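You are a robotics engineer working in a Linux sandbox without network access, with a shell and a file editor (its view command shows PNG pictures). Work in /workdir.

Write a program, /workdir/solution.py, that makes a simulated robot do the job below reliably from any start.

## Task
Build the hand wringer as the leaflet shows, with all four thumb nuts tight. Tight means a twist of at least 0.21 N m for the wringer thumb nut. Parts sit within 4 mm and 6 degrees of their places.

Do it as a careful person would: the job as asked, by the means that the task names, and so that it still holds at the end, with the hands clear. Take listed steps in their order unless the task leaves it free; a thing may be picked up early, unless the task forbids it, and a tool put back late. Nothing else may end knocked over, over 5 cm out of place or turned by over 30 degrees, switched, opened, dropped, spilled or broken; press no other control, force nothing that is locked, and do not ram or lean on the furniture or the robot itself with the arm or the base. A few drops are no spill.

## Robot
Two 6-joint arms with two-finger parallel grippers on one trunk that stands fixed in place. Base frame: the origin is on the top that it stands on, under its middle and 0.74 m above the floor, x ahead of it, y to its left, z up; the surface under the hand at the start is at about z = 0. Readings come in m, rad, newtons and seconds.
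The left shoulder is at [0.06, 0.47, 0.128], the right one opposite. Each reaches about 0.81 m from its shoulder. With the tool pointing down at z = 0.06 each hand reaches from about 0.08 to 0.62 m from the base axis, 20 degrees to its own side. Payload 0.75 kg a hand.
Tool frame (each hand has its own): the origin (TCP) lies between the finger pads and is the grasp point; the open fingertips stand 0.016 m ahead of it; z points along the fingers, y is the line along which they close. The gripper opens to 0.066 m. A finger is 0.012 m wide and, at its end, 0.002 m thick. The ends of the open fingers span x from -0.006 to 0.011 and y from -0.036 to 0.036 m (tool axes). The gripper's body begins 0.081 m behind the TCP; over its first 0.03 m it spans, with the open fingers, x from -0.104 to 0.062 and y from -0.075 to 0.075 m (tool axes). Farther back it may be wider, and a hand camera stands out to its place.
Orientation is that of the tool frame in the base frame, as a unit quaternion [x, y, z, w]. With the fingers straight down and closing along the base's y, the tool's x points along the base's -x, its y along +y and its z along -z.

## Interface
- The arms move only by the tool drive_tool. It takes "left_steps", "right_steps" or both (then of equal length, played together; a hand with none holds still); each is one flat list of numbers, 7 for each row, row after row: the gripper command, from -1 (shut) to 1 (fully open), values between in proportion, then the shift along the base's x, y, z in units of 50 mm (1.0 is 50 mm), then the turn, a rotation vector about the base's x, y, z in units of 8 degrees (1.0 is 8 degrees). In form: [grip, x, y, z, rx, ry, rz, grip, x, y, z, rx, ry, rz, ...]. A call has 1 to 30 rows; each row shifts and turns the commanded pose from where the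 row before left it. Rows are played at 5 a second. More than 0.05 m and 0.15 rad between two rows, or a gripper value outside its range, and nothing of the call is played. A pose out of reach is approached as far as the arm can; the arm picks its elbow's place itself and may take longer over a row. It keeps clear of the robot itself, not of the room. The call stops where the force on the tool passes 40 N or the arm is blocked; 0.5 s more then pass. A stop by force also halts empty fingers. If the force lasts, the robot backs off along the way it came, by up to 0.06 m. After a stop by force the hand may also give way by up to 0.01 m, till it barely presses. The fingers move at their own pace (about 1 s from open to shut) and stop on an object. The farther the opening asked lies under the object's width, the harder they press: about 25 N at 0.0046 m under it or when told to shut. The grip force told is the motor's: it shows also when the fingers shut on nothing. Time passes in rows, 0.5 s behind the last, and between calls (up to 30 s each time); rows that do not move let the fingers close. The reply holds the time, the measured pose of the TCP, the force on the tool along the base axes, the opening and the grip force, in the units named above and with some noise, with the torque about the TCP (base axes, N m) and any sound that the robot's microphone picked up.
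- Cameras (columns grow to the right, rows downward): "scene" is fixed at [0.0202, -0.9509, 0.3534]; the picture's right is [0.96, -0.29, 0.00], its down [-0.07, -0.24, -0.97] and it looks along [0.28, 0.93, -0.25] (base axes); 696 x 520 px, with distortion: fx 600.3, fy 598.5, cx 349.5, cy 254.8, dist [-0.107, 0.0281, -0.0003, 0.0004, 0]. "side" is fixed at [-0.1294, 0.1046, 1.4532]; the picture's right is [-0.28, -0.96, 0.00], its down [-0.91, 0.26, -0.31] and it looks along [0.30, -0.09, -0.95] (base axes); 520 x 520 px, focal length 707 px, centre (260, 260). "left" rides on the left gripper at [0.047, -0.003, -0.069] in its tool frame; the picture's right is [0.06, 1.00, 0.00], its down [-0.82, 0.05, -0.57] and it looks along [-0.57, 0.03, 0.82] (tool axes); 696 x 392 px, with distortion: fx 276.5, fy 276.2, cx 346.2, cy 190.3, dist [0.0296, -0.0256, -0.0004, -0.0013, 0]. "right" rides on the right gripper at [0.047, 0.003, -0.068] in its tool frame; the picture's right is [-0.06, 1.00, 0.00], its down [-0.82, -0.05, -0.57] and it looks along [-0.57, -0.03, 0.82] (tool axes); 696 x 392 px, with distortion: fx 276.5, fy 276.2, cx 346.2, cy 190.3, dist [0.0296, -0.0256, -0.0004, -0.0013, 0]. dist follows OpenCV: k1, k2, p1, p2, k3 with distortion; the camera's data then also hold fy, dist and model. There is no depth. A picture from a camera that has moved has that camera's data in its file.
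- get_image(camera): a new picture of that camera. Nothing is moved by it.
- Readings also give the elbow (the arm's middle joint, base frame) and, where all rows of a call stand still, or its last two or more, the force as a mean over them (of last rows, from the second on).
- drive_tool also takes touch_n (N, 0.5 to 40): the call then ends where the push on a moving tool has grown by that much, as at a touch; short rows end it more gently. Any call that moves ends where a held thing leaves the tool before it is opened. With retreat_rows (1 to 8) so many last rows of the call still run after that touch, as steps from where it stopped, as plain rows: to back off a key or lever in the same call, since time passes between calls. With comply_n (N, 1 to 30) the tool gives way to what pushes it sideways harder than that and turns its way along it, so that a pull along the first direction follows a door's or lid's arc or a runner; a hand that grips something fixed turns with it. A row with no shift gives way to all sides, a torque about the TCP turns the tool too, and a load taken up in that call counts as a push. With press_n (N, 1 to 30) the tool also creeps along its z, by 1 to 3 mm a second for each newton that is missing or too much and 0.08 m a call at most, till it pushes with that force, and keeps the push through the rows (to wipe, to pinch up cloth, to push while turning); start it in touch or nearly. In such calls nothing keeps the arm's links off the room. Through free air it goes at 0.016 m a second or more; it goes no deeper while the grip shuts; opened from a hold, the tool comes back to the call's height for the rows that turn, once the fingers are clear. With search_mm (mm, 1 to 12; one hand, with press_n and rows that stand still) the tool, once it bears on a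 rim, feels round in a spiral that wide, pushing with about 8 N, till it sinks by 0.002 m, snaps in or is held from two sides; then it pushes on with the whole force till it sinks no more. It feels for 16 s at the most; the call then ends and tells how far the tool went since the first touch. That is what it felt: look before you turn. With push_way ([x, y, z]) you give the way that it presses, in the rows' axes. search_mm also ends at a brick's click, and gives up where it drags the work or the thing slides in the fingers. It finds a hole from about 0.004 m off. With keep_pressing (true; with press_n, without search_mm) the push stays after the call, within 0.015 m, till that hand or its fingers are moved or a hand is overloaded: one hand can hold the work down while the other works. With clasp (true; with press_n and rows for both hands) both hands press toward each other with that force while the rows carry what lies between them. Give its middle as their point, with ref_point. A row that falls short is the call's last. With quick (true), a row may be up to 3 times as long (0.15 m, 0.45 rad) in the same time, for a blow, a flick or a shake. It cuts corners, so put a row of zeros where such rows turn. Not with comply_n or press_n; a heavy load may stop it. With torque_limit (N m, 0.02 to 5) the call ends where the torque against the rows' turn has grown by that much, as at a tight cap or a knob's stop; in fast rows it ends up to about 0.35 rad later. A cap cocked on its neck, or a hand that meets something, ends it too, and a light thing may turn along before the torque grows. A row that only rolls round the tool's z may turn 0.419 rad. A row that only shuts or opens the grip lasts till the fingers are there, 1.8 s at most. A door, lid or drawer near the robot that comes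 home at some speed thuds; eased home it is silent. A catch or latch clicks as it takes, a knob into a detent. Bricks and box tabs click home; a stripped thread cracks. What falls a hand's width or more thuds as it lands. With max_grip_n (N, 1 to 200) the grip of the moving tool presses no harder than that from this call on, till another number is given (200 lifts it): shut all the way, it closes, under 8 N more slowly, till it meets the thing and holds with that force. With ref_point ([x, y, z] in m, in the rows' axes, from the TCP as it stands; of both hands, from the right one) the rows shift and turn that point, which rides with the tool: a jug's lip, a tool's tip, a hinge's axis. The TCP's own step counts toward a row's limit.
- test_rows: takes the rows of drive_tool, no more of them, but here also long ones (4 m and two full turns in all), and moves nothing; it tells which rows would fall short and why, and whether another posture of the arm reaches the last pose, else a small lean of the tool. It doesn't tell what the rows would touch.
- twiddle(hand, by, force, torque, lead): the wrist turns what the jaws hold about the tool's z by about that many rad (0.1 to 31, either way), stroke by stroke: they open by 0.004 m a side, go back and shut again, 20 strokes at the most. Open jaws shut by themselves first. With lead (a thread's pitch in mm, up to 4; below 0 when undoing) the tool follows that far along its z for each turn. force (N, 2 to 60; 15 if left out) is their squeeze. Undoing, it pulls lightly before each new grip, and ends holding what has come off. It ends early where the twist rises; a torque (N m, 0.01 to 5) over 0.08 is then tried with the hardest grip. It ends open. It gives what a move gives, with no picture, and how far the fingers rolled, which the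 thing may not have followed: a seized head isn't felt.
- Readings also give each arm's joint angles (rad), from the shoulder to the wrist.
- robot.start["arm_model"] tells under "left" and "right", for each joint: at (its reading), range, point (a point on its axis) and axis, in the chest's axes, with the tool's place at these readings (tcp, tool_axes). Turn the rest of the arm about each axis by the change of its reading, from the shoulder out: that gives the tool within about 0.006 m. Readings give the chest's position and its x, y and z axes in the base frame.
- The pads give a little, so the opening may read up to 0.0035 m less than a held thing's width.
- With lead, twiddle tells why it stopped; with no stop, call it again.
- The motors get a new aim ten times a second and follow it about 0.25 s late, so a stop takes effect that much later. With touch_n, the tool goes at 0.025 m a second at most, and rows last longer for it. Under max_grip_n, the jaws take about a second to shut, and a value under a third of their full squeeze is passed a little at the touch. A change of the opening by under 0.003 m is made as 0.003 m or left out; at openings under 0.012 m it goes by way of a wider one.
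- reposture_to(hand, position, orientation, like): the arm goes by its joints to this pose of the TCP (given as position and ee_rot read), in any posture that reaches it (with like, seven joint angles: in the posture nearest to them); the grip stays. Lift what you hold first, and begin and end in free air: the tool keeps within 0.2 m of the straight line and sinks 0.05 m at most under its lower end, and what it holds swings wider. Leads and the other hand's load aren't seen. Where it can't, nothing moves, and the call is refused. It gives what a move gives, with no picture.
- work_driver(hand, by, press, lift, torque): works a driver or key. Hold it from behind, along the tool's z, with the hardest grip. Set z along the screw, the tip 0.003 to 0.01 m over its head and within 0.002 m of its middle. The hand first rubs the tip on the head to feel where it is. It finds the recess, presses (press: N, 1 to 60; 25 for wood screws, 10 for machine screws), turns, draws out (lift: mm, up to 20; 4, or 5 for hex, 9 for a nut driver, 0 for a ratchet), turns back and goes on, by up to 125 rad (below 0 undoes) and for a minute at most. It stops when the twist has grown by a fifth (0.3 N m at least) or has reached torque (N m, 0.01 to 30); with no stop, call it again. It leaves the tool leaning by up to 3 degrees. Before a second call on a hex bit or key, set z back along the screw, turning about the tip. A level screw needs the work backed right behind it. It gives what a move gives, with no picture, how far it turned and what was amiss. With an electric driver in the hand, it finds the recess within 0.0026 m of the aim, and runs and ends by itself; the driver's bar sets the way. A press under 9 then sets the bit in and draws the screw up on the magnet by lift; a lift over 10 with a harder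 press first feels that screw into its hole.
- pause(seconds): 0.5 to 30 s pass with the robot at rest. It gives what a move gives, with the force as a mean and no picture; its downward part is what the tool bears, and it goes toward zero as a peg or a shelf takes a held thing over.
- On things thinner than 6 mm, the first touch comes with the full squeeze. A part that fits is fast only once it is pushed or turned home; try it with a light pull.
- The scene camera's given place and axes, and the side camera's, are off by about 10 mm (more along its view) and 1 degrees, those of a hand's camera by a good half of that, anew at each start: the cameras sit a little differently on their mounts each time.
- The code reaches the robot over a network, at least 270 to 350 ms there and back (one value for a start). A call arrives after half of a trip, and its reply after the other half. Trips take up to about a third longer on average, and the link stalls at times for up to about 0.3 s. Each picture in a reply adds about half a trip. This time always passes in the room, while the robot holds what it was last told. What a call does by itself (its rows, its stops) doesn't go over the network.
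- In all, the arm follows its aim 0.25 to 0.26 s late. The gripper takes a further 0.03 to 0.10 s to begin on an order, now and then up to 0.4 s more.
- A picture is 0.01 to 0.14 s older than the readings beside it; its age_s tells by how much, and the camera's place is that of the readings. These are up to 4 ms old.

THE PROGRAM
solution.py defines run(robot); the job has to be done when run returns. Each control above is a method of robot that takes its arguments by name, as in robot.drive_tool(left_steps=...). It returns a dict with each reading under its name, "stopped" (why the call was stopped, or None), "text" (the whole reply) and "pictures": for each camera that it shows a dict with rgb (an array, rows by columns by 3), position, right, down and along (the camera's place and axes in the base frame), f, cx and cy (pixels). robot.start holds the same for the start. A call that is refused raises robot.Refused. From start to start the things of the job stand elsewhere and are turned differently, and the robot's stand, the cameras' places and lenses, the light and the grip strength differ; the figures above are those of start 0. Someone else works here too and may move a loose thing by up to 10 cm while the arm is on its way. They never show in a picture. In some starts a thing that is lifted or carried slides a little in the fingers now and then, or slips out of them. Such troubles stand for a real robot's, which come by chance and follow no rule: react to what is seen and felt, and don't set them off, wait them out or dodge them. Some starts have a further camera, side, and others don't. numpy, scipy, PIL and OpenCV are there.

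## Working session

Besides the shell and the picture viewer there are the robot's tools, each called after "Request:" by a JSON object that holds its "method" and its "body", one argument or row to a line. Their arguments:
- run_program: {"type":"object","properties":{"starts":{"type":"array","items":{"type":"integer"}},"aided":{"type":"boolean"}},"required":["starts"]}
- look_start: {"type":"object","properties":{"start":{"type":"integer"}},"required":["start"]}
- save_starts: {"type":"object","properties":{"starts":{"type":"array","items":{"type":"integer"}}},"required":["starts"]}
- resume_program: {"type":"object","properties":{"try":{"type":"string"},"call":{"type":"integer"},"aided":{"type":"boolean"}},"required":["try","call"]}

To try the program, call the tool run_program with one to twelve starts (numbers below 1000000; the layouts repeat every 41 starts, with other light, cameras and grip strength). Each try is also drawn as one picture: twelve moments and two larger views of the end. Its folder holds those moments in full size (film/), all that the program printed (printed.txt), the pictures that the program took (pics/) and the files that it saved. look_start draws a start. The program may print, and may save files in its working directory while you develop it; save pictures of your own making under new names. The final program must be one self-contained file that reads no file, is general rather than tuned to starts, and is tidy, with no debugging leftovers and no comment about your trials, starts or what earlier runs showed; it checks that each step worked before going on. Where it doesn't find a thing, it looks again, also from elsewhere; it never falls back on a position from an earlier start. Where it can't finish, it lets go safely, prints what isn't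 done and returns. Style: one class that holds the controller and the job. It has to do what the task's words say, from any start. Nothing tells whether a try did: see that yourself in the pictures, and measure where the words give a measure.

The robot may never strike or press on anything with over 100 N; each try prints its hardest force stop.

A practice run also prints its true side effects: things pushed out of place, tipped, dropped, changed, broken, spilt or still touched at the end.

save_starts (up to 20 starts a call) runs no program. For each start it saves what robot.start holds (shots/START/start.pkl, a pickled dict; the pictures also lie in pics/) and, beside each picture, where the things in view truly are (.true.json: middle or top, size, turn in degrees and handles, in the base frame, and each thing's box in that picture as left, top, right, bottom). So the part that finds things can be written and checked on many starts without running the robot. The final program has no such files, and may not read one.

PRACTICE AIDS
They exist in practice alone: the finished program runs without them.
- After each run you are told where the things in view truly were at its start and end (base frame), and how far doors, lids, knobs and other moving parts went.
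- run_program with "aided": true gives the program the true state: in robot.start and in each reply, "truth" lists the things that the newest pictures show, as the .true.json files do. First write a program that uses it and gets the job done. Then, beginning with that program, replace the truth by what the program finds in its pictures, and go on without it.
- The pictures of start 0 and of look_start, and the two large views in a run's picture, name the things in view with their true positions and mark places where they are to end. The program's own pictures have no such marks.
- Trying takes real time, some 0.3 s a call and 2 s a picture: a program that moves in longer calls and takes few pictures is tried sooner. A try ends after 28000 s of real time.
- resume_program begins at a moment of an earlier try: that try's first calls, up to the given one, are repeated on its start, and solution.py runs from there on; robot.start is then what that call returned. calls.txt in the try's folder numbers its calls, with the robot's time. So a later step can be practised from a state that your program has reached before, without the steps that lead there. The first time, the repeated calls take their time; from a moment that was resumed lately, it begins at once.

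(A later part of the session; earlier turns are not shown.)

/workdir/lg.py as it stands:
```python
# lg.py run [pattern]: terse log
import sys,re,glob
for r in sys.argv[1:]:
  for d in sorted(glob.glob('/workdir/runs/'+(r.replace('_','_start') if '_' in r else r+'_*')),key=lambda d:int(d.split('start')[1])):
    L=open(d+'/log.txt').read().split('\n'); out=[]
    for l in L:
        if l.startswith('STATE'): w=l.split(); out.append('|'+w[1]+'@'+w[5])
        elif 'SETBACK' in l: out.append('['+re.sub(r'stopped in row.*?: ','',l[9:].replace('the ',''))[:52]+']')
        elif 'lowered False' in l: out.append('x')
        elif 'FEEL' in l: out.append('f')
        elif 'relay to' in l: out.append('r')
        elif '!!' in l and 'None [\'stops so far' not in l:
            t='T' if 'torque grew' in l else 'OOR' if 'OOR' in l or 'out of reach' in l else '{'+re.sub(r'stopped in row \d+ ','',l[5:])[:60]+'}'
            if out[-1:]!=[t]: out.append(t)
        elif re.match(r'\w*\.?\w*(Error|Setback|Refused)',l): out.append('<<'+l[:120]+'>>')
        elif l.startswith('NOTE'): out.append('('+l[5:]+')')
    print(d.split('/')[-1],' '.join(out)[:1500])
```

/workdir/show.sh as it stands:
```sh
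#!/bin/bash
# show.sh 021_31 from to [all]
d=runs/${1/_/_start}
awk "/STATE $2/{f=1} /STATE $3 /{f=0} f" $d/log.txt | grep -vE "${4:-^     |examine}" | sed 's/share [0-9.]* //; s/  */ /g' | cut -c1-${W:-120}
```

Request:
{"method": "run_program", "body": {
  "starts": [41,42,43,44,45,46,47,48,49,50,51,52],
  "aided": true
}}

```text
start 41: the program ran to its end; ended at 1349 s after 596 calls; force stops 0; side effects: none; picture: runs/023_start41/film.png
truly, at the start (base frame, m): drip pan middle [0.216, 0.039, 0.018], turned -96.0 degrees; drive roller middle [0.327, 0.277, 0.05], turned -90.0 degrees; pressure roller middle [0.247, 0.29, 0.05], turned -90.0 degrees; tall bearing block middle [0.417, -0.246, 0.029], turned 103.0 degrees; short bearing block middle [0.234, -0.159, 0.019], turned 29.0 degrees; tall bearing block middle [0.407, -0.161, 0.029], turned -85.0 degrees; short bearing block middle [0.518, -0.366, 0.018], turned 108.0 degrees; wringer yoke middle [0.529, 0.318, 0.018], turned -2.0 degrees; rubber buffer middle [0.362, -0.373, 0.019], turned -178.0 degrees; rubber buffer middle [0.502, -0.183, 0.019], turned 0.0 degrees; rubber buffer middle [0.302, -0.207, 0.019], turned -171.0 degrees; rubber buffer middle [0.264, -0.424, 0.019], turned -24.0 degrees; wringer thumb nut middle [0.19, -0.235, 0.017], turned 61.0 degrees; wringer thumb nut middle [0.191, -0.332, 0.017], turned 12.0 degrees; wringer thumb nut middle [0.228, -0.086, 0.017], turned 82.0 degrees; wringer thumb nut middle [0.427, -0.427, 0.017], turned 118.0 degrees
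truly, at the end (base frame, m): drip pan middle [0.423, 0.0, 0.032], turned -90.0 degrees; drive roller middle [0.424, -0.014, 0.064], turned -90.0 degrees; pressure roller middle [0.424, -0.001, 0.105], turned 90.0 degrees; tall bearing block middle [0.424, 0.099, 0.085], turned -90.0 degrees; short bearing block middle [0.424, 0.098, 0.116], turned 90.0 degrees; tall bearing block middle [0.424, -0.098, 0.085], turned -90.0 degrees; short bearing block middle [0.423, -0.098, 0.116], turned 90.0 degrees; wringer yoke middle [0.424, 0.001, 0.156], turned -90.0 degrees; rubber buffer middle [0.395, 0.099, 0.136], turned -6.0 degrees; rubber buffer middle [0.451, -0.097, 0.136], turned -7.0 degrees; rubber buffer middle [0.395, -0.098, 0.136], turned -127.0 degrees; rubber buffer middle [0.451, 0.099, 0.136], turned -20.0 degrees; wringer thumb nut middle [0.395, -0.098, 0.171], turned 169.0 degrees; wringer thumb nut middle [0.395, 0.098, 0.171], turned -179.0 degrees; wringer thumb nut middle [0.451, 0.098, 0.171], turned 97.0 degrees; wringer thumb nut middle [0.451, -0.098, 0.171], turned 33.0 degrees
Not done: thumb nut: 4 not shown to be tight

start 42: the program ran to its end; ended at 1183 s after 523 calls; force stops 0; side effects: none; picture: runs/023_start42/film.png
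truly, at the start (base frame, m): drip pan middle [0.179, -0.005, 0.017], turned -38.0 degrees; drive roller middle [0.327, 0.277, 0.05], turned -90.0 degrees; pressure roller middle [0.247, 0.29, 0.05], turned -90.0 degrees; tall bearing block middle [0.532, -0.334, 0.027], turned 132.0 degrees; short bearing block middle [0.267, -0.209, 0.019], turned 60.0 degrees; tall bearing block middle [0.445, -0.339, 0.029], turned 29.0 degrees; short bearing block middle [0.339, -0.435, 0.018], turned 38.0 degrees; wringer yoke middle [0.493, 0.354, 0.019], turned 37.0 degrees; rubber buffer middle [0.402, -0.407, 0.019], turned -81.0 degrees; rubber buffer middle [0.3, -0.305, 0.019], turned 16.0 degrees; rubber buffer middle [0.454, -0.15, 0.019], turned -3.0 degrees; rubber buffer middle [0.431, -0.196, 0.019], turned -28.0 degrees; wringer thumb nut middle [0.2, -0.318, 0.017], turned 158.0 degrees; wringer thumb nut middle [0.213, -0.149, 0.017], turned -121.0 degrees; wringer thumb nut middle [0.367, -0.178, 0.017], turned -176.0 degrees; wringer thumb nut middle [0.466, -0.44, 0.009], turned 113.0 degrees
truly, at the end (base frame, m): drip pan middle [0.425, 0.002, 0.032], turned -90.0 degrees; drive roller middle [0.423, -0.014, 0.064], turned -90.0 degrees; pressure roller middle [0.424, -0.001, 0.105], turned 90.0 degrees; tall bearing block middle [0.424, -0.099, 0.085], turned 90.0 degrees; short bearing block middle [0.424, 0.098, 0.116], turned 90.0 degrees; tall bearing block middle [0.424, 0.099, 0.085], turned 90.0 degrees; short bearing block middle [0.424, -0.098, 0.116], turned 90.0 degrees; wringer yoke middle [0.422, 0.0, 0.156], turned 90.0 degrees; rubber buffer middle [0.451, 0.098, 0.136], turned -70.0 degrees; rubber buffer middle [0.451, -0.098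, 0.136], turned 169.0 degrees; rubber buffer middle [0.396, -0.098, 0.136], turned -126.0 degrees; rubber buffer middle [0.395, 0.098, 0.136], turned -113.0 degrees; wringer thumb nut middle [0.451, -0.098, 0.171], turned -58.0 degrees; wringer thumb nut middle [0.451, 0.098, 0.171], turned -163.0 degrees; wringer thumb nut middle [0.395, -0.098, 0.171], turned 76.0 degrees; wringer thumb nut middle [0.395, 0.098, 0.171], turned -80.0 degrees
Not done: thumb nut: 4 not shown to be tight

start 43: the program ran to its end; ended at 1178 s after 514 calls; force stops 0; side effects: none; picture: runs/023_start43/film.png
truly, at the start (base frame, m): drip pan middle [0.218, 0.026, 0.018], turned 61.0 degrees; drive roller middle [0.327, 0.327, 0.05], turned -90.0 degrees; pressure roller middle [0.247, 0.34, 0.05], turned -90.0 degrees; tall bearing block middle [0.527, -0.24, 0.028], turned 82.0 degrees; short bearing block middle [0.336, -0.387, 0.018], turned -171.0 degrees; tall bearing block middle [0.436, -0.109, 0.029], turned -98.0 degrees; short bearing block middle [0.39, -0.291, 0.019], turned -178.0 degrees; wringer yoke middle [0.445, 0.401, 0.019], turned 84.0 degrees; rubber buffer middle [0.358, -0.117, 0.019], turned 6.0 degrees; rubber buffer middle [0.448, -0.362, 0.019], turned -147.0 degrees; rubber buffer middle [0.376, -0.173, 0.019], turned -175.0 degrees; rubber buffer middle [0.195, -0.345, 0.019], turned 135.0 degrees; wringer thumb nut middle [0.192, -0.183, 0.017], turned -107.0 degrees; wringer thumb nut middle [0.266, -0.357, 0.017], turned 120.0 degrees; wringer thumb nut middle [0.284, -0.11, 0.017], turned -104.0 degrees; wringer thumb nut middle [0.435, -0.263, 0.017], turned 148.0 degrees
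truly, at the end (base frame, m): drip pan middle [0.423, 0.05, 0.032], turned 90.0 degrees; drive roller middle [0.424, 0.037, 0.064], turned -90.0 degrees; pressure roller middle [0.424, 0.051, 0.105], turned 90.0 degrees; tall bearing block middle [0.424, -0.048, 0.085], turned 90.0 degrees; short bearing block middle [0.424, 0.148, 0.116], turned 90.0 degrees; tall bearing block middle [0.423, 0.148, 0.085], turned -90.0 degrees; short bearing block middle [0.424, -0.048, 0.116], turned -90.0 degrees; wringer yoke middle [0.424, 0.049, 0.156], turned -90.0 degrees; rubber buffer middle [0.451, 0.147, 0.136], turned -88.0 degrees; rubber buffer middle [0.451, -0.049, 0.136], turned 97.0 degrees; rubber buffer middle [0.396, 0.147, 0.136], turned -81.0 degrees; rubber buffer middle [0.395, -0.048, 0.136], turned -53.0 degrees; wringer thumb nut middle [0.395, 0.148, 0.171], turned -148.0 degrees; wringer thumb nut middle [0.395, -0.048, 0.171], turned -74.0 degrees; wringer thumb nut middle [0.451, 0.148, 0.171], turned 17.0 degrees; wringer thumb nut middle [0.451, -0.048, 0.171], turned -39.0 degrees
Not done: thumb nut: 4 not shown to be tight

start 44: the program ran to its end; ended at 1378 s after 607 calls; force stops 0; side effects: none; picture: runs/023_start44/film.png
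truly, at the start (base frame, m): drip pan middle [0.229, 0.029, 0.018], turned -169.0 degrees; drive roller middle [0.327, 0.277, 0.05], turned -90.0 degrees; pressure roller middle [0.247, 0.29, 0.05], turned -90.0 degrees; tall bearing block middle [0.468, -0.171, 0.029], turned 148.0 degrees; short bearing block middle [0.257, -0.126, 0.019], turned 72.0 degrees; tall bearing block middle [0.422, -0.444, 0.027], turned 157.0 degrees; short bearing block middle [0.414, -0.329, 0.019], turned 74.0 degrees; wringer yoke middle [0.469, 0.377, 0.019], turned -114.0 degrees; rubber buffer middle [0.455, -0.277, 0.019], turned -31.0 degrees; rubber buffer middle [0.345, -0.381, 0.019], turned -95.0 degrees; rubber buffer middle [0.387, -0.155, 0.019], turned 121.0 degrees; rubber buffer middle [0.19, -0.176, 0.019], turned 152.0 degrees; wringer thumb nut middle [0.18, -0.115, 0.012], turned 44.0 degrees; wringer thumb nut middle [0.222, -0.236, 0.017], turned 82.0 degrees; wringer thumb nut middle [0.517, -0.248, 0.017], turned -107.0 degrees; wringer thumb nut middle [0.265, -0.255, 0.017], turned -179.0 degrees
truly, at the end (base frame, m): drip pan middle [0.423, 0.002, 0.032], turned -90.0 degrees; drive roller middle [0.424, -0.014, 0.064], turned -90.0 degrees; pressure roller middle [0.424, -0.001, 0.105], turned 90.0 degrees; tall bearing block middle [0.424, -0.099, 0.085], turned 90.0 degrees; short bearing block middle [0.424, 0.098, 0.116], turned 90.0 degrees; tall bearing block middle [0.424, 0.098, 0.085], turned 90.0 degrees; short bearing block middle [0.424, -0.098, 0.116], turned -90.0 degrees; wringer yoke middle [0.424, -0.001, 0.156], turned -90.0 degrees; rubber buffer middle [0.451, -0.098, 0.136], turned 112.0 degrees; rubber buffer middle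 [0.395, 0.097, 0.136], turned 142.0 degrees; rubber buffer middle [0.395, -0.099, 0.136], turned -7.0 degrees; rubber buffer middle [0.45, 0.098, 0.136], turned -112.0 degrees; wringer thumb nut middle [0.451, 0.098, 0.171], turned 90.0 degrees; wringer thumb nut middle [0.395, 0.098, 0.171], turned -91.0 degrees; wringer thumb nut middle [0.451, -0.098, 0.171], turned 143.0 degrees; wringer thumb nut middle [0.395, -0.098, 0.171], turned -75.0 degrees
Not done: thumb nut: 4 not shown to be tight

start 45: the program ran to its end; ended at 1513 s after 655 calls; force stops 0; side effects: none; picture: runs/023_start45/film.png
truly, at the start (base frame, m): drip pan middle [0.224, -0.001, 0.018], turned 172.0 degrees; drive roller middle [0.327, 0.227, 0.05], turned -90.0 degrees; pressure roller middle [0.247, 0.24, 0.05], turned -90.0 degrees; tall bearing block middle [0.242, -0.2, 0.029], turned 9.0 degrees; short bearing block middle [0.317, -0.286, 0.019], turned -92.0 degrees; tall bearing block middle [0.403, -0.519, 0.014], turned -59.0 degrees; short bearing block middle [0.488, -0.446, 0.019], turned -164.0 degrees; wringer yoke middle [0.514, 0.283, 0.019], turned 146.0 degrees; rubber buffer middle [0.201, -0.428, 0.019], turned -175.0 degrees; rubber buffer middle [0.192, -0.082, 0.019], turned -115.0 degrees; rubber buffer middle [0.479, -0.363, 0.019], turned -135.0 degrees; rubber buffer middle [0.406, -0.393, 0.019], turned -170.0 degrees; wringer thumb nut middle [0.179, -0.227, 0.012], turned 107.0 degrees; wringer thumb nut middle [0.297, -0.161, 0.017], turned -12.0 degrees; wringer thumb nut middle [0.419, -0.329, 0.017], turned 31.0 degrees; wringer thumb nut middle [0.349, -0.359, 0.017], turned 112.0 degrees
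truly, at the end (base frame, m): drip pan middle [0.421, -0.048, 0.032], turned -90.0 degrees; drive roller middle [0.423, -0.064, 0.064], turned -90.0 degrees; pressure roller middle [0.423, -0.051, 0.105], turned 90.0 degrees; tall bearing block middle [0.423, 0.048, 0.085], turned 90.0 degrees; short bearing block middle [0.423, 0.049, 0.116], turned -90.0 degrees; tall bearing block middle [0.423, -0.149, 0.085], turned -90.0 degrees; short bearing block middle [0.423, -0.149, 0.116], turned -90.0 degrees; wringer yoke middle [0.422, -0.05, 0.156], turned -90.0 degrees; rubber buffer middle [0.395, -0.147, 0.136], turned -82.0 degrees; rubber buffer middle [0.451, 0.048, 0.136], turned 15.0 degrees; rubber buffer middle [0.395, 0.047, 0.136], turned 101.0 degrees; rubber buffer middle [0.451, -0.148, 0.136], turned -4.0 degrees; wringer thumb nut middle [0.395, -0.148, 0.171], turned 17.0 degrees; wringer thumb nut middle [0.451, -0.148, 0.171], turned 121.0 degrees; wringer thumb nut middle [0.395, 0.048, 0.171], turned 162.0 degrees; wringer thumb nut middle [0.451, 0.048, 0.171], turned 30.0 degrees
Not done: thumb nut: 4 not shown to be tight

start 46: the program ran to its end; ended at 1071 s after 476 calls; force stops 0; side effects: none; picture: runs/023_start46/film.png
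truly, at the start (base frame, m): drip pan middle [0.184, 0.011, 0.017], turned 118.0 degrees; drive roller middle [0.327, 0.277, 0.05], turned -90.0 degrees; pressure roller middle [0.247, 0.29, 0.05], turned -90.0 degrees; tall bearing block middle [0.412, -0.209, 0.029], turned -32.0 degrees; short bearing block middle [0.198, -0.212, 0.019], turned 178.0 degrees; tall bearing block middle [0.394, -0.421, 0.029], turned 80.0 degrees; short bearing block middle [0.522, -0.37, 0.018], turned -102.0 degrees; wringer yoke middle [0.496, 0.359, 0.019], turned 28.0 degrees; rubber buffer middle [0.335, -0.065, 0.019], turned -90.0 degrees; rubber buffer middle [0.218, -0.36, 0.019], turned -25.0 degrees; rubber buffer middle [0.371, -0.293, 0.019], turned 76.0 degrees; rubber buffer middle [0.246, -0.125, 0.019], turned 104.0 degrees; wringer thumb nut middle [0.423, -0.317, 0.017], turned -38.0 degrees; wringer thumb nut middle [0.266, -0.331, 0.017], turned -139.0 degrees; wringer thumb nut middle [0.352, -0.178, 0.017], turned 80.0 degrees; wringer thumb nut middle [0.482, -0.272, 0.017], turned 129.0 degrees
truly, at the end (base frame, m): drip pan middle [0.422, 0.0, 0.032], turned 90.0 degrees; drive roller middle [0.424, -0.014, 0.064], turned -90.0 degrees; pressure roller middle [0.424, -0.002, 0.105], turned 90.0 degrees; tall bearing block middle [0.424, -0.099, 0.085], turned -90.0 degrees; short bearing block middle [0.424, 0.098, 0.116], turned -90.0 degrees; tall bearing block middle [0.424, 0.098, 0.085], turned 90.0 degrees; short bearing block middle [0.424, -0.099, 0.116], turned -90.0 degrees; wringer yoke middle [0.422, -0.001, 0.156], turned 90.0 degrees; rubber buffer middle [0.451, 0.098, 0.136], turned -135.0 degrees; rubber buffer middle [0.451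, -0.098, 0.136], turned -173.0 degrees; rubber buffer middle [0.395, -0.098, 0.136], turned -144.0 degrees; rubber buffer middle [0.395, 0.098, 0.136], turned -126.0 degrees; wringer thumb nut middle [0.451, -0.098, 0.171], turned 119.0 degrees; wringer thumb nut middle [0.395, 0.098, 0.171], turned 76.0 degrees; wringer thumb nut middle [0.451, 0.098, 0.171], turned 161.0 degrees; wringer thumb nut middle [0.395, -0.098, 0.171], turned -72.0 degrees
Not done: thumb nut: 4 not shown to be tight

start 47: the program ran to its end; ended at 1263 s after 551 calls; force stops 0; side effects: none; picture: runs/023_start47/film.png
truly, at the start (base frame, m): drip pan middle [0.229, -0.058, 0.018], turned 112.0 degrees; drive roller middle [0.327, 0.277, 0.05], turned -90.0 degrees; pressure roller middle [0.247, 0.29, 0.05], turned -90.0 degrees; tall bearing block middle [0.385, -0.23, 0.029], turned 12.0 degrees; short bearing block middle [0.377, -0.438, 0.017], turned 58.0 degrees; tall bearing block middle [0.489, -0.428, 0.029], turned -147.0 degrees; short bearing block middle [0.512, -0.359, 0.019], turned -97.0 degrees; wringer yoke middle [0.501, 0.362, 0.019], turned -102.0 degrees; rubber buffer middle [0.336, -0.364, 0.019], turned -102.0 degrees; rubber buffer middle [0.373, -0.156, 0.019], turned 121.0 degrees; rubber buffer middle [0.309, -0.288, 0.019], turned 158.0 degrees; rubber buffer middle [0.239, -0.408, 0.019], turned -62.0 degrees; wringer thumb nut middle [0.467, -0.262, 0.017], turned 148.0 degrees; wringer thumb nut middle [0.192, -0.234, 0.017], turned 169.0 degrees; wringer thumb nut middle [0.2, -0.315, 0.017], turned -54.0 degrees; wringer thumb nut middle [0.267, -0.323, 0.017], turned -167.0 degrees
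truly, at the end (base frame, m): drip pan middle [0.425, -0.002, 0.032], turned 90.0 degrees; drive roller middle [0.423, -0.014, 0.064], turned -90.0 degrees; pressure roller middle [0.423, -0.001, 0.105], turned 90.0 degrees; tall bearing block middle [0.422, -0.099, 0.085], turned 90.0 degrees; short bearing block middle [0.423, 0.098, 0.116], turned 90.0 degrees; tall bearing block middle [0.423, 0.098, 0.085], turned -90.0 degrees; short bearing block middle [0.422, -0.099, 0.116], turned -90.0 degrees; wringer yoke middle [0.423, -0.001, 0.156], turned 90.0 degrees; rubber buffer middle [0.45, 0.098, 0.136], turned 127.0 degrees; rubber buffer middle [0.395, -0.098, 0.136], turned 8.0 degrees; rubber buffer middle [0.394, 0.098, 0.136], turned 68.0 degrees; rubber buffer middle [0.45, -0.098, 0.136], turned 115.0 degrees; wringer thumb nut middle [0.395, 0.098, 0.171], turned -120.0 degrees; wringer thumb nut middle [0.451, 0.098, 0.171], turned -75.0 degrees; wringer thumb nut middle [0.395, -0.098, 0.171], turned 75.0 degrees; wringer thumb nut middle [0.451, -0.098, 0.171], turned 5.0 degrees
Not done: thumb nut: 4 not shown to be tight

start 48: the program ran to its end; ended at 1261 s after 504 calls; force stops 0; side effects: wr buffer0 is still touched; picture: runs/023_start48/film.png
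truly, at the start (base frame, m): drip pan middle [0.233, 0.008, 0.018], turned 135.0 degrees; drive roller middle [0.327, 0.277, 0.05], turned -90.0 degrees; pressure roller middle [0.247, 0.29, 0.05], turned -90.0 degrees; tall bearing block middle [0.413, -0.261, 0.029], turned 70.0 degrees; short bearing block middle [0.254, -0.394, 0.019], turned -68.0 degrees; tall bearing block middle [0.508, -0.456, 0.01], turned 121.0 degrees; short bearing block middle [0.511, -0.312, 0.019], turned -84.0 degrees; wringer yoke middle [0.523, 0.3, 0.019], turned -163.0 degrees; rubber buffer middle [0.44, -0.143, 0.019], turned 82.0 degrees; rubber buffer middle [0.299, -0.132, 0.019], turned 105.0 degrees; rubber buffer middle [0.166, -0.249, 0.008], turned -87.0 degrees; rubber buffer middle [0.174, -0.36, 0.008], turned -86.0 degrees; wringer thumb nut middle [0.44, -0.315, 0.017], turned 167.0 degrees; wringer thumb nut middle [0.179, -0.146, 0.012], turned -79.0 degrees; wringer thumb nut middle [0.33, -0.286, 0.017], turned 104.0 degrees; wringer thumb nut middle [0.33, -0.402, 0.017], turned -54.0 degrees
truly, at the end (base frame, m): drip pan middle [0.423, 0.001, 0.032], turned 91.0 degrees; drive roller middle [0.422, -0.012, 0.064], turned -90.0 degrees; pressure roller middle [0.422, 0.0, 0.105], turned 90.0 degrees; tall bearing block middle [0.423, 0.098, 0.085], turned 90.0 degrees; short bearing block middle [0.423, 0.098, 0.116], turned -90.0 degrees; tall bearing block middle [0.423, -0.098, 0.085], turned 90.0 degrees; short bearing block middle [0.423, -0.098, 0.116], turned 90.0 degrees; wringer yoke middle [0.524, 0.3, 0.019], turned -163.0 degrees; rubber buffer middle [0.229, -0.095, 0.047], turned -90.0 degrees; rubber buffer middle [0.451, 0.098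, 0.136], turned 54.0 degrees; rubber buffer middle [0.395, 0.098, 0.136], turned -157.0 degrees; rubber buffer middle [0.451, -0.098, 0.136], turned 150.0 degrees; wringer thumb nut middle [0.44, -0.315, 0.017], turned 167.0 degrees; wringer thumb nut middle [0.179, -0.146, 0.011], turned -78.0 degrees; wringer thumb nut middle [0.33, -0.286, 0.017], turned 104.0 degrees; wringer thumb nut middle [0.33, -0.402, 0.017], turned -54.0 degrees

start 49: the program ran to its end; ended at 1488 s after 647 calls; force stops 0; side effects: none; picture: runs/023_start49/film.png
truly, at the start (base frame, m): drip pan middle [0.227, 0.001, 0.018], turned 40.0 degrees; drive roller middle [0.327, 0.277, 0.05], turned -90.0 degrees; pressure roller middle [0.247, 0.29, 0.05], turned -90.0 degrees; tall bearing block middle [0.423, -0.231, 0.029], turned -14.0 degrees; short bearing block middle [0.334, -0.38, 0.019], turned 162.0 degrees; tall bearing block middle [0.509, -0.292, 0.029], turned 90.0 degrees; short bearing block middle [0.438, -0.365, 0.019], turned -90.0 degrees; wringer yoke middle [0.48, 0.349, 0.019], turned -73.0 degrees; rubber buffer middle [0.511, -0.386, 0.019], turned -167.0 degrees; rubber buffer middle [0.297, -0.214, 0.019], turned -70.0 degrees; rubber buffer middle [0.289, -0.143, 0.019], turned 131.0 degrees; rubber buffer middle [0.383, -0.319, 0.019], turned -21.0 degrees; wringer thumb nut middle [0.489, -0.243, 0.017], turned 103.0 degrees; wringer thumb nut middle [0.462, -0.405, 0.017], turned 163.0 degrees; wringer thumb nut middle [0.351, -0.209, 0.017], turned -94.0 degrees; wringer thumb nut middle [0.227, -0.374, 0.017], turned 83.0 degrees
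truly, at the end (base frame, m): drip pan middle [0.425, -0.001, 0.032], turned 90.0 degrees; drive roller middle [0.423, -0.014, 0.064], turned -90.0 degrees; pressure roller middle [0.423, -0.001, 0.105], turned 90.0 degrees; tall bearing block middle [0.423, -0.099, 0.085], turned -90.0 degrees; short bearing block middle [0.424, -0.099, 0.116], turned -90.0 degrees; tall bearing block middle [0.423, 0.098, 0.085], turned 90.0 degrees; short bearing block middle [0.424, 0.098, 0.116], turned -90.0 degrees; wringer yoke middle [0.423, -0.001, 0.156], turned 90.0 degrees; rubber buffer middle [0.395, 0.099, 0.136], turned 98.0 degrees; rubber buffer middle [0.451, -0.099, 0.136], turned 115.0 degrees; rubber buffer middle [0.451, 0.098, 0.136], turned 158.0 degrees; rubber buffer middle [0.395, -0.098, 0.136], turned -143.0 degrees; wringer thumb nut middle [0.395, -0.098, 0.171], turned -85.0 degrees; wringer thumb nut middle [0.451, -0.098, 0.171], turned -17.0 degrees; wringer thumb nut middle [0.395, 0.098, 0.171], turned -154.0 degrees; wringer thumb nut middle [0.451, 0.098, 0.171], turned -69.0 degrees
Not done: thumb nut: 4 not shown to be tight

start 50: the program ran to its end; ended at 1289 s after 591 calls; force stops 0; side effects: none; picture: runs/023_start50/film.png
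truly, at the start (base frame, m): drip pan middle [0.197, 0.099, 0.018], turned -76.0 degrees; drive roller middle [0.327, 0.327, 0.05], turned -90.0 degrees; pressure roller middle [0.247, 0.34, 0.05], turned -90.0 degrees; tall bearing block middle [0.438, -0.15, 0.029], turned -90.0 degrees; short bearing block middle [0.398, -0.241, 0.019], turned -18.0 degrees; tall bearing block middle [0.508, -0.355, 0.029], turned -173.0 degrees; short bearing block middle [0.431, -0.337, 0.019], turned -144.0 degrees; wringer yoke middle [0.488, 0.404, 0.019], turned -53.0 degrees; rubber buffer middle [0.325, -0.064, 0.019], turned 116.0 degrees; rubber buffer middle [0.339, -0.363, 0.019], turned 117.0 degrees; rubber buffer middle [0.281, -0.277, 0.019], turned -147.0 degrees; rubber buffer middle [0.247, -0.346, 0.019], turned -118.0 degrees; wringer thumb nut middle [0.268, -0.229, 0.017], turned 171.0 degrees; wringer thumb nut middle [0.198, -0.354, 0.017], turned -96.0 degrees; wringer thumb nut middle [0.204, -0.197, 0.017], turned 174.0 degrees; wringer thumb nut middle [0.508, -0.272, 0.017], turned 95.0 degrees
truly, at the end (base frame, m): drip pan middle [0.423, 0.052, 0.032], turned -90.0 degrees; drive roller middle [0.423, 0.036, 0.064], turned -90.0 degrees; pressure roller middle [0.424, 0.049, 0.105], turned 90.0 degrees; tall bearing block middle [0.423, 0.149, 0.085], turned -90.0 degrees; short bearing block middle [0.423, 0.149, 0.116], turned 90.0 degrees; tall bearing block middle [0.424, -0.049, 0.085], turned -90.0 degrees; short bearing block middle [0.424, -0.049, 0.116], turned 90.0 degrees; wringer yoke middle [0.423, 0.051, 0.156], turned -90.0 degrees; rubber buffer middle [0.451, 0.148, 0.136], turned 18.0 degrees; rubber buffer middle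 [0.451, -0.048, 0.136], turned -53.0 degrees; rubber buffer middle [0.395, 0.147, 0.136], turned -68.0 degrees; rubber buffer middle [0.395, -0.048, 0.136], turned 113.0 degrees; wringer thumb nut middle [0.395, 0.148, 0.171], turned -95.0 degrees; wringer thumb nut middle [0.395, -0.048, 0.171], turned 61.0 degrees; wringer thumb nut middle [0.451, 0.148, 0.171], turned -78.0 degrees; wringer thumb nut middle [0.451, -0.048, 0.171], turned 78.0 degrees
Not done: thumb nut: 4 not shown to be tight

start 51: the program ran to its end; ended at 1297 s after 555 calls; force stops 0; side effects: none; picture: runs/023_start51/film.png
truly, at the start (base frame, m): drip pan middle [0.212, -0.061, 0.018], turned -172.0 degrees; drive roller middle [0.327, 0.277, 0.05], turned -90.0 degrees; pressure roller middle [0.247, 0.29, 0.05], turned -90.0 degrees; tall bearing block middle [0.398, -0.182, 0.029], turned 97.0 degrees; short bearing block middle [0.438, -0.255, 0.019], turned -90.0 degrees; tall bearing block middle [0.532, -0.343, 0.027], turned 112.0 degrees; short bearing block middle [0.474, -0.402, 0.019], turned -109.0 degrees; wringer yoke middle [0.435, 0.362, 0.019], turned 92.0 degrees; rubber buffer middle [0.276, -0.147, 0.019], turned 155.0 degrees; rubber buffer middle [0.213, -0.385, 0.019], turned -103.0 degrees; rubber buffer middle [0.401, -0.35, 0.019], turned -170.0 degrees; rubber buffer middle [0.318, -0.326, 0.019], turned 134.0 degrees; wringer thumb nut middle [0.305, -0.411, 0.017], turned -109.0 degrees; wringer thumb nut middle [0.379, -0.42, 0.017], turned 38.0 degrees; wringer thumb nut middle [0.311, -0.277, 0.017], turned 154.0 degrees; wringer thumb nut middle [0.363, -0.23, 0.017], turned -112.0 degrees
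truly, at the end (base frame, m): drip pan middle [0.422, 0.002, 0.032], turned -90.0 degrees; drive roller middle [0.424, -0.014, 0.064], turned -90.0 degrees; pressure roller middle [0.424, -0.001, 0.105], turned 90.0 degrees; tall bearing block middle [0.423, -0.099, 0.085], turned 90.0 degrees; short bearing block middle [0.423, -0.099, 0.116], turned 90.0 degrees; tall bearing block middle [0.424, 0.098, 0.085], turned 90.0 degrees; short bearing block middle [0.424, 0.098, 0.116], turned -90.0 degrees; wringer yoke middle [0.424, -0.001, 0.156], turned -90.0 degrees; rubber buffer middle [0.451, 0.098, 0.136], turned -106.0 degrees; rubber buffer middle [0.451, -0.098, 0.136], turned 43.0 degrees; rubber buffer middle [0.395, 0.098, 0.136], turned -4.0 degrees; rubber buffer middle [0.395, -0.098, 0.136], turned 111.0 degrees; wringer thumb nut middle [0.451, -0.098, 0.171], turned 58.0 degrees; wringer thumb nut middle [0.395, -0.098, 0.171], turned -163.0 degrees; wringer thumb nut middle [0.395, 0.098, 0.171], turned 25.0 degrees; wringer thumb nut middle [0.451, 0.098, 0.171], turned -147.0 degrees
Not done: thumb nut: 4 not shown to be tight

start 52: the program ran to its end; ended at 1264 s after 560 calls; force stops 0; side effects: none; picture: runs/023_start52/film.png
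truly, at the start (base frame, m): drip pan middle [0.205, -0.05, 0.018], turned 30.0 degrees; drive roller middle [0.327, 0.277, 0.05], turned -90.0 degrees; pressure roller middle [0.247, 0.29, 0.05], turned -90.0 degrees; tall bearing block middle [0.375, -0.191, 0.029], turned 0.0 degrees; short bearing block middle [0.202, -0.299, 0.019], turned 136.0 degrees; tall bearing block middle [0.228, -0.422, 0.029], turned -58.0 degrees; short bearing block middle [0.521, -0.386, 0.018], turned -116.0 degrees; wringer yoke middle [0.448, 0.28, 0.019], turned -90.0 degrees; rubber buffer middle [0.167, -0.167, 0.008], turned -92.0 degrees; rubber buffer middle [0.189, -0.234, 0.019], turned 16.0 degrees; rubber buffer middle [0.432, -0.169, 0.019], turned -43.0 degrees; rubber buffer middle [0.314, -0.221, 0.019], turned 86.0 degrees; wringer thumb nut middle [0.394, -0.391, 0.017], turned 167.0 degrees; wringer thumb nut middle [0.229, -0.184, 0.017], turned 51.0 degrees; wringer thumb nut middle [0.335, -0.417, 0.017], turned 144.0 degrees; wringer thumb nut middle [0.442, -0.414, 0.017], turned -150.0 degrees
truly, at the end (base frame, m): drip pan middle [0.425, 0.001, 0.032], turned 90.0 degrees; drive roller middle [0.424, -0.014, 0.064], turned -90.0 degrees; pressure roller middle [0.424, -0.001, 0.105], turned 90.0 degrees; tall bearing block middle [0.424, -0.098, 0.085], turned -90.0 degrees; short bearing block middle [0.424, 0.098, 0.116], turned -90.0 degrees; tall bearing block middle [0.424, 0.098, 0.085], turned -90.0 degrees; short bearing block middle [0.424, -0.098, 0.116], turned -90.0 degrees; wringer yoke middle [0.423, 0.0, 0.156], turned -90.0 degrees; rubber buffer middle [0.396, -0.098, 0.136], turned 67.0 degrees; rubber buffer middle [0.451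, 0.097, 0.136], turned -12.0 degrees; rubber buffer middle [0.451, -0.098, 0.136], turned -154.0 degrees; rubber buffer middle [0.396, 0.098, 0.136], turned 97.0 degrees; wringer thumb nut middle [0.395, 0.098, 0.171], turned -3.0 degrees; wringer thumb nut middle [0.451, 0.098, 0.171], turned 38.0 degrees; wringer thumb nut middle [0.395, -0.098, 0.171], turned 59.0 degrees; wringer thumb nut middle [0.451, -0.098, 0.171], turned 91.0 degrees
Not done: thumb nut: 4 not shown to be tight
```

```bash
cd /workdir && python lg.py 023 | cut -c1-600; ./show.sh 023_48 rubber3 end 'err|view|crept|open' | cut -c1-170 | head -90
```

```text
023_start41 |cal@43 |drip0@113 |drive0@185 |tall0@243 r |tall1@337 f |pressure0@396 |short0@459 |short1@508 [short bearing block lies otherwise than it seemed] r f x f x |rubber0@652 [rubber buffer is not in fingers as it should be] r |rubber1@853 [rubber buffer lies otherwise than it seemed] |rubber2@918 |rubber3@985 r |yoke0@1069 |thumb0@1144 |thumb1@1196 f |thumb2@1257 |thumb3@1304 |nuts@1341 |end@1349
023_start42 |cal@44 |drip0@113 |drive0@191 |tall0@251 r |tall1@340 |pressure0@406 |short0@463 r |short1@547 [short bearing block lies otherwise than it seemed] |rubber0@598 r |rubber1@689 |rubber2@748 x |rubber3@851 |yoke0@908 |thumb0@971 |thumb1@1024 f |thumb2@1081 f |thumb3@1127 |nuts@1174 |end@1183
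023_start43 |cal@47 |drip0@142 (aside tall) r |drive0@259 |tall0@322 |tall1@379 |pressure0@441 |short0@500 r |short1@588 |rubber0@637 |rubber1@703 |rubber2@766 |rubber3@816 |yoke0@870 f f |thumb0@949 |thumb1@997 f f |thumb2@1075 |thumb3@1123 |nuts@1169 |end@1178
023_start44 |cal@45 |drip0@267 |drive0@348 |tall0@404 r |tall1@492 |pressure0@567 |short0@630 f |short1@687 |rubber0@740 |rubber1@805 x [rubber buffer has shifted too far in fingers] |rubber2@958 |rubber3@1016 |yoke0@1087 f |thumb0@1154 |thumb1@1192 [thumb nut is no longer where it was] f |thumb2@1259 |thumb3@1310 f |nuts@1370 |end@1378
023_start45 |cal@47 |drip0@200 |drive0@272 [base of wringer does not show where it was] (base [0.0.0.][0.0.0.]) |tall0@392 |tall1@447 r |pressure0@551 x x x [pressure roller does not go into its place] (base [0.0.0.][0.0.0.]) |short0@766 |short1@815 |rubber0@870 |rubber1@937 |rubber2@996 x |rubber3@1123 [rubber buffer lies otherwise than it seemed] |yoke0@1173 r |thumb0@1289 f |thumb1@1344 |thumb2@1403 [thumb nut lies otherwise than it seemed] [thumb nut lies otherwise than it seemed] |thumb3@1468 |nuts@1506 |end@1513
023_start46 |cal@43 |drip0@145 |drive0@211 |tall0@275 r |tall1@361 |pressure0@429 |short0@488 |short1@533 |rubber0@585 |rubber1@653 |rubber2@706 |rubber3@771 |yoke0@821 |thumb0@875 |thumb1@927 |thumb2@972 |thumb3@1017 |nuts@1063 |end@1070
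023_start47 |cal@46 |drip0@131 |drive0@211 |tall0@271 r |tall1@372 |pressure0@429 |short0@487 r |short1@575 |rubber0@632 |rubber1@698 |rubber2@765 x |rubber3@884 |yoke0@953 f |thumb0@1030 |thumb1@1088 |thumb2@1152 |thumb3@1198 f |nuts@1254 |end@1263
023_start48 |cal@47 |drip0@115 |drive0@186 |tall0@249 r |tall1@340 [no hand can get at a tall bearing block] (makeroom tall bearing block) [no hand can get at a tall bearing block] (makeroom tall bearing block) [no hand can get at a tall bearing block] (makeroom tall bearing block) r r |pressure0@511 |short0@574 r |short1@668 f |rubber0@731 |rubber1@798 |rubber2@860 [rubber buffer is not in fingers as it should be] r |rubber3@972 [no hand can get at a rubber buffer] (makeroom rubber buffer) [rubber buffer is not in fingers as it should be] [no hand can get at a rubber buffer] (makeroom rubber 
023_start49 |cal@45 |drip0@113 |drive0@191 |tall0@256 r |tall1@355 |pressure0@417 |short0@486 r |short1@584 |rubber0@638 x [rubber buffer has shifted too far in fingers] |rubber1@805 x x [rubber buffer has shifted too far in fingers] |rubber2@1009 |rubber3@1067 x [rubber buffer has shifted too far in fingers] |yoke0@1192 f |thumb0@1264 |thumb1@1321 |thumb2@1376 |thumb3@1424 |nuts@1480 |end@1488
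023_start50 |cal@47 |drip0@146 |drive0@213 |tall0@266 r |tall1@358 |pressure0@414 |short0@475 r |short1@556 |rubber0@613 |rubber1@679 r x [rubber buffer has shifted too far in fingers] |rubber2@820 |rubber3@878 x [rubber buffer has shifted too far in fingers] |yoke0@1025 |thumb0@1091 |thumb1@1143 |thumb2@1196 |thumb3@1241 |nuts@1280 |end@1289
023_start51 |cal@48 |drip0@194 |drive0@266 |tall0@332 r f |tall1@437 |pressure0@497 |short0@563 r |short1@647 |rubber0@706 |rubber1@774 |rubber2@834 |rubber3@929 |yoke0@989 |thumb0@1056 |thumb1@1116 |thumb2@1174 r |thumb3@1250 |nuts@1289 |end@1297
023_start52 |cal@51 |drip0@134 |drive0@208 |tall0@280 r |tall1@376 f |pressure0@445 |short0@508 r |short1@593 f |rubber0@645 |rubber1@698 |rubber2@754 x x |rubber3@927 |yoke0@991 |thumb0@1048 |thumb1@1083 f |thumb2@1141 |thumb3@1185 f f |nuts@1257 |end@1264
STATE rubber3 call 407 t 972 cpu 113
 SETBACK no hand can get at a rubber buffer
NOTE makeroom rubber buffer
 examine v110 rubber buffer True 0.92 [-0. -0.4 2. ] [-5. -1.6 -0.9]
 plan rubber buffer right cost 4.44 [ 436. -142.9 18.3] up [-0.24 0.97 0.05] lean 50 w18 cpu 0.4
 examine v111 rubber buffer True 0.89 [ 0.5 -1.3 -1.3] [2.8 0.9 0.9]
 grip v112r 0.28 [-0.2 0.2 -0. ] [-0.3 0.3 -0.2] T[ 4.5 -0.4 -8.8] t147
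 SETBACK the rubber buffer is not in the fingers as it should be
 examine v113 rubber buffer True 0.90 [-1.5 -0.8 0.7] [-83.5 -27.6 -0.5]
 SETBACK no hand can get at a rubber buffer
NOTE makeroom rubber buffer
 examine v114 rubber buffer True 0.89 [-0.7 2. 0.2] [-2.6 -0.5 -0. ]
 SETBACK no hand can get at a rubber buffer
NOTE makeroom rubber buffer
 examine v115 rubber buffer True 0.94 [0.5 1.4 0.3] [-0. 0. 0.]
 plan rubber buffer right cost 3.82 [ 432. -138.4 19.1] up [-0. -0. 1.] lean 37 w18 cpu 3.9
 examine v116 rubber buffer True 0.91 [-0.4 -1.9 -0.2] [-0. -0. 0.]
 grip v117r 0.29 [-6.1 0.3 -1.4] [0. 2.6 0. ] T[ 2.1 2.4 -4.4] t132
 SETBACK the rubber buffer is not in the fingers as it should be
 examine v118 rubber buffer True 0.78 [-0.8 1. -0.3] [81.7 27.6 0.7]
 plan rubber buffer right cost 6.65 [ 431.2 -136.4 18.6] up [-0.25 0.97 0.05] lean 44 w18 cpu 7.3
 examine v119 rubber buffer True 0.86 [ 0.4 -0.8 -1.7] [3. 1.1 1. ]
 grip v120r 0.54 [ 1.1 -0.1 0.9] [-0.2 1.1 -0.2] T[ 2.4 1.4 -1.5] t78
 grip v121r 0.43 [-1.8 -0.4 1.1] [ 0.2 -16.1 0.3] T[13.2 0.7 2.8] t58
 aim v121 [-0.2 0.7 1.7] [-0. 0.1 -0.2] lean 60 off [16.4 4.1 6.5]
 SETBACK the rubber buffer has shifted too far in the fingers
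 examine v122 rubber buffer True 0.94 [-4.1 -3.2 -1.4] [74.7 20.6 -0.2]
 plan rubber buffer right cost 5.13 [ 429.7 -139.5 18.5] up [ 0.01 -0.05 -1. ] lean 33 w18 cpu 9.2
 examine v123 rubber buffer True 0.90 [-0.6 1.6 0.5] [-2.6 -0.9 0. ]
 grip v124r 0.59 [0.1 0. 0.2] [ 0. -1.7 0. ] T[ 2.9 0.8 -1.8] t3
 grip v125r 0.51 [-6.6 -0. 1.9] [ 0.1 -27.7 0. ] T[ 2. 1.6 -3.9] t47
 aim v125 [-0.3 0.4 0.5] [-0.1 -0. -0. ] lean 60 off [-14.3 -20.9 5.1]
 SETBACK the rubber buffer has shifted too far in the fingers
 examine v126 rubber buffer True 0.75 [-1.5 5.5 -3. ] [-61.1 0.7 -1.6]
 plan rubber buffer right cost 6.54 [ 435.3 -140.5 18. ] up [-0.49 0.87 -0. ] lean 45 w18 cpu 5.2
 examine v127 rubber buffer True 0.92 [ 0.2 -0.9 -0.7] [-0. -0. 0.2]
 grip v128r 0.52 [0.7 0. 0.5] [-0.1 -0.9 -0.1] T[ 3.6 2.4 -2. ] t103
 grip v129r 0.43 [ 1.3 -0. -2.4] [ 0.4 23.7 0.3] T[ 7.4 -3.2 -0.9] t123
 aim v129 [0.6 1. 0.7] [0.1 0.2 0. ] lean 22 off [ 8.6 -6.3 6.2]
 SETBACK the rubber buffer has shifted too far in the fingers
 examine v130 rubber buffer True 0.86 [-0.1 -1.4 -3.1] [22. -0.1 1. ]
 plan rubber buffer right cost 6.42 [ 435. -142.9 17.4] up [-0.48 0.88 -0. ] lean 45 w18 cpu 5.1
 examine v131 rubber buffer True 0.91 [-0.1 -0.2 -0. ] [-0. -0. 0.3]
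 grip v132r 0.41 [ 2.3 -0.4 2.8] [-0.2 25.5 -0.2] T[ 2.8 -3.2 -5.3] t153
 relay to [230.3 -91.6 18.8] up [0. 0. 1.] lean 19
 grip v133r 0.31 [-0.2 -0.3 0. ] [0.7 0.3 0.2] T[-1.4 -5.6 1.3] t140
 SETBACK the rubber buffer is not in the fingers as it should be
Traceback (most recent call last):
 File "/workdir/src/y_job.py", line 704, in attempt
 return action(*arguments)
 File "/workdir/src/y_job.py", line 695, in step
 return self.advance(self.loose(kind), Replay(self.goals_for(kind, place)))
 ~~~~~~~~~~~~^^^^^^^^^^^^^^^^^^^^^^^^^^^^^^^^^^^^^^^^^^^^^^^^^^^^^^^
 File "/workdir/src/y_job.py", line 653, in advance
 return self.transfer(parts, goals)
 ~~~~~~~~~~~~~^^^^^^^^^^^^^^
 File "/workdir/src/y_job.py", line 648, in transfer
 return self.deliver(plan.arm, goals)
 ~~~~~~~~~~~~^^^^^^^^^^^^^^^^^
 File "/workdir/src/y_job.py", line 452, in deliver
 (self.seat if goal.is_final else self.put_down)(arm, target, goal.way)
 ~~~~~~~~~~~~~~~~~~~~~~~~~~~~~~~~~~~~~~~~~~~~~~~^^^^^^^^^^^^^^^^^^^^^^^
 File "/workdir/dev.py", line 90, in put_down
 log(' relay to',mm(target[:3,3]),'up',target[2,:3].round(2),'lean %.0f'%angle_between(self.tool_for(arm,target)[:3,2],-
 ~~~~~~~~~~~~~~~~^^^^^^^^^^^^^^^^
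 File "/workdir/src/y_job.py", line 469, in put_down
 self.check_grip(arm)
 ~~~~~~~~~~~~~~~^^^^^
 File "/workdir/src/y_job.py", line 430, in check_grip
 raise Setback(f'the {kind.name} is not in the fingers as it should be')
vis.Setback: the rubber buffer is not in the fingers as it should be

During handling of the above exception, another exception occurred:

Traceback (most recent call last):
 File "solution.py", line 7, in run
 w.build(); w.save('end')
 ~~~~~~~^^
 File "/workdir/src/y_job.py", line 836, in build
 self.assemble()
 ~~~~~~~~~~~~~^^
 File "/workdir/src/y_job.py", line 821, in assemble
 self.install(kind, place)
 ~~~~~~~~~~~~^^^^^^^^^^^^^
 File "/workdir/dev.py", line 112, in install
 self.save('%s%d'%(kind.name.split()[0],sum(p.kind is kind and p.is_fitted for p in self.parts))); self.setbacks=0; supe
 ~~~~~~~~~~~~~~~^^^^^^^^^^^^
 File "/workdir/src/y_job.py", line 697, in install
 if not any(self.attempt(step, tries) for tries in range(16)):
 ~~~^^^^^^^^^^^^^^^^^^^^^^^^^^^^^^^^^^^^^^^^^^^^^^^^^^
```

```bash
cd /workdir && ./show.sh 023_48 rubber0 end 'err|view|crept|File|~~|return|Trace' | grep -E 'STATE|open 0.0|grip|plan|SETB' | cut -c1-150 | head -70; python zoom.py 70 2.0 023_48:111-113 023_48:116-117 023_48:119-121 023_48:123-125 023_48:128-129 023_48:132-133
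```

```text
STATE rubber0 call 297 t 731 cpu 95
 plan rubber buffer left cost 1.37 [ 296.7 -132. 18.8] up [-0. 0. 1.] lean 30 w18 cpu 1.2
 l open 0.0 -> w16.1 f2.5
 grip v83l 0.90 [ 0.5 -0.4 0. ] [0.2 0.6 0.1] T[3. 0.2 0. ] t1
 grip v84l 0.87 [ 0.1 0. -0.1] [-0.1 -0. -0. ] T[ 2. 0.7 -0.2] t1
 grip v85l 0.67 [ 0.1 -0.2 -0.2] [ 0.7 -0.2 0.4] T[ 2.2 0.6 -0.5] t0
 grip v86l 0.68 [ 0.4 -0. -0. ] [ 0.5 -0.8 0.3] T[ 1.7 0.2 -1.3] t1
 grip v87l 0.75 [ 0.7 0.2 -1.5] [ 0.2 -1. 0.1] T[ 2.3 0.6 -1.7] t2
STATE rubber1 call 326 t 798 cpu 98
 plan rubber buffer right cost 3.71 [ 162.9 -250.5 8.8] up [ 1. -0. -0.] lean 45 w18 cpu 0.9
 r open 0.0 -> w16.1 f2.6
 grip v90r 0.80 [-0.2 -0.2 -0.2] [ 0.1 -0.1 0.1] T[ 3.6 -1.6 -1.1] t90
 grip v91r 0.83 same T[ 2.5 0.9 -0.9] t1
 grip v92r 0.71 [-0.5 0. -0.3] [0.1 0.5 0.1] T[ 2.4 1. -1.5] t1
 grip v93r 0.73 [-0. 0. -0.1] [-0. -0.3 -0. ] T[ 3.2 1.2 -1.4] t1
 grip v94r 0.68 same T[ 2.5 1.8 -1.7] t1
STATE rubber2 call 355 t 860 cpu 101
 plan rubber buffer right cost 7.41 [ 436.4 -143.6 18.6] up [-0. -0. 1.] lean 45 w18 cpu 6.9
 r open 0.0 -> w15.7 f3.0
 grip v97r 0.34 [11.6 0. -7.8] [-0.2 13.9 0.2] T[ 0.9 10.4 -3.8] t54
 SETBACK the rubber buffer is not in the fingers as it should be
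 r open 0.0 -> w15.7 f3.0
 plan rubber buffer right cost 7.58 [ 170.1 -359.3 7.4] up [ 1. 0. -0.] lean 15 w18 cpu 1.8
 r open 0.0 -> w15.4 f3.6
 grip v100r 0.52 [ 1.5 -0.1 -3.2] [ 0.1 -5.3 -0.4] T[ 4.3 0.9 -4.4] t90
 grip v101r 0.53 [-0.1 0. -0.1] [ 0.1 -0.4 -0.4] T[ 2.4 1. -4.7] t85
 plan rubber buffer right cost 3.46 [ 230.8 -211.6 18.2] up [ 1. 0. -0.] lean 45 w18 cpu 0.1
 r open 0.0 -> w15.7 f2.9
 grip v104r 0.89 [-0.1 -0.2 -0.1] [-0.2 -0.3 -0.2] T[ 3.3 1.1 -0.2] t90
 grip v105r 0.87 same T[3.3 1.5 0.2] t0
 grip v106r 0.74 [ 0.6 0.1 -1.3] [ 0.3 -0.1 0.3] T[ 2.5 1.8 -0.7] t0
 grip v107r 0.76 [ 0. 0. -0.1] [ 0.1 -0. 0.1] T[ 3.2 2.5 -0.7] t0
 grip v108r 0.68 [ 0. 0. -0.1] [0.1 0.1 0.1] T[ 2.5 2.4 -0.5] t0
STATE rubber3 call 407 t 972 cpu 113
 SETBACK no hand can get at a rubber buffer
 plan rubber buffer right cost 4.44 [ 436. -142.9 18.3] up [-0.24 0.97 0.05] lean 50 w18 cpu 0.4
 r open 0.0 -> w15.7 f2.8
 grip v112r 0.28 [-0.2 0.2 -0. ] [-0.3 0.3 -0.2] T[ 4.5 -0.4 -8.8] t147
 SETBACK the rubber buffer is not in the fingers as it should be
 r open 0.0 -> w15.7 f3.0
 SETBACK no hand can get at a rubber buffer
 SETBACK no hand can get at a rubber buffer
 plan rubber buffer right cost 3.82 [ 432. -138.4 19.1] up [-0. -0. 1.] lean 37 w18 cpu 3.9
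 r open 0.0 -> w15.4 f3.1
 grip v117r 0.29 [-6.1 0.3 -1.4] [0. 2.6 0. ] T[ 2.1 2.4 -4.4] t132
 SETBACK the rubber buffer is not in the fingers as it should be
 r open 0.0 -> w15.7 f4.3
 plan rubber buffer right cost 6.65 [ 431.2 -136.4 18.6] up [-0.25 0.97 0.05] lean 44 w18 cpu 7.3
 r open 0.0 -> w15.7 f2.6
 grip v120r 0.54 [ 1.1 -0.1 0.9] [-0.2 1.1 -0.2] T[ 2.4 1.4 -1.5] t78
 grip v121r 0.43 [-1.8 -0.4 1.1] [ 0.2 -16.1 0.3] T[13.2 0.7 2.8] t58
 SETBACK the rubber buffer has shifted too far in the fingers
 r open 0.0 -> w16.1 f2.7
 plan rubber buffer right cost 5.13 [ 429.7 -139.5 18.5] up [ 0.01 -0.05 -1. ] lean 33 w18 cpu 9.2
 r open 0.0 -> w17.1 f2.4
 grip v124r 0.59 [0.1 0. 0.2] [ 0. -1.7 0. ] T[ 2.9 0.8 -1.8] t3
 grip v125r 0.51 [-6.6 -0. 1.9] [ 0.1 -27.7 0. ] T[ 2. 1.6 -3.9] t47
 SETBACK the rubber buffer has shifted too far in the fingers
 r open 0.0 -> w15.4 f3.5
 plan rubber buffer right cost 6.54 [ 435.3 -140.5 18. ] up [-0.49 0.87 -0. ] lean 45 w18 cpu 5.2
 r open 0.0 -> w15.4 f3.9
 grip v128r 0.52 [0.7 0. 0.5] [-0.1 -0.9 -0.1] T[ 3.6 2.4 -2. ] t103
 grip v129r 0.43 [ 1.3 -0. -2.4] [ 0.4 23.7 0.3] T[ 7.4 -3.2 -0.9] t123
 SETBACK the rubber buffer has shifted too far in the fingers
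 r open 0.0 -> w15.4 f3.6
 plan rubber buffer right cost 6.42 [ 435. -142.9 17.4] up [-0.48 0.88 -0. ] lean 45 w18 cpu 5.1
 r open 0.0 -> w15.7 f3.0
 grip v132r 0.41 [ 2.3 -0.4 2.8] [-0.2 25.5 -0.2] T[ 2.8 -3.2 -5.3] t153
 grip v133r 0.31 [-0.2 -0.3 0. ] [0.7 0.3 0.2] T[-1.4 -5.6 1.3] t140
 SETBACK the rubber buffer is not in the fingers as it should be
```

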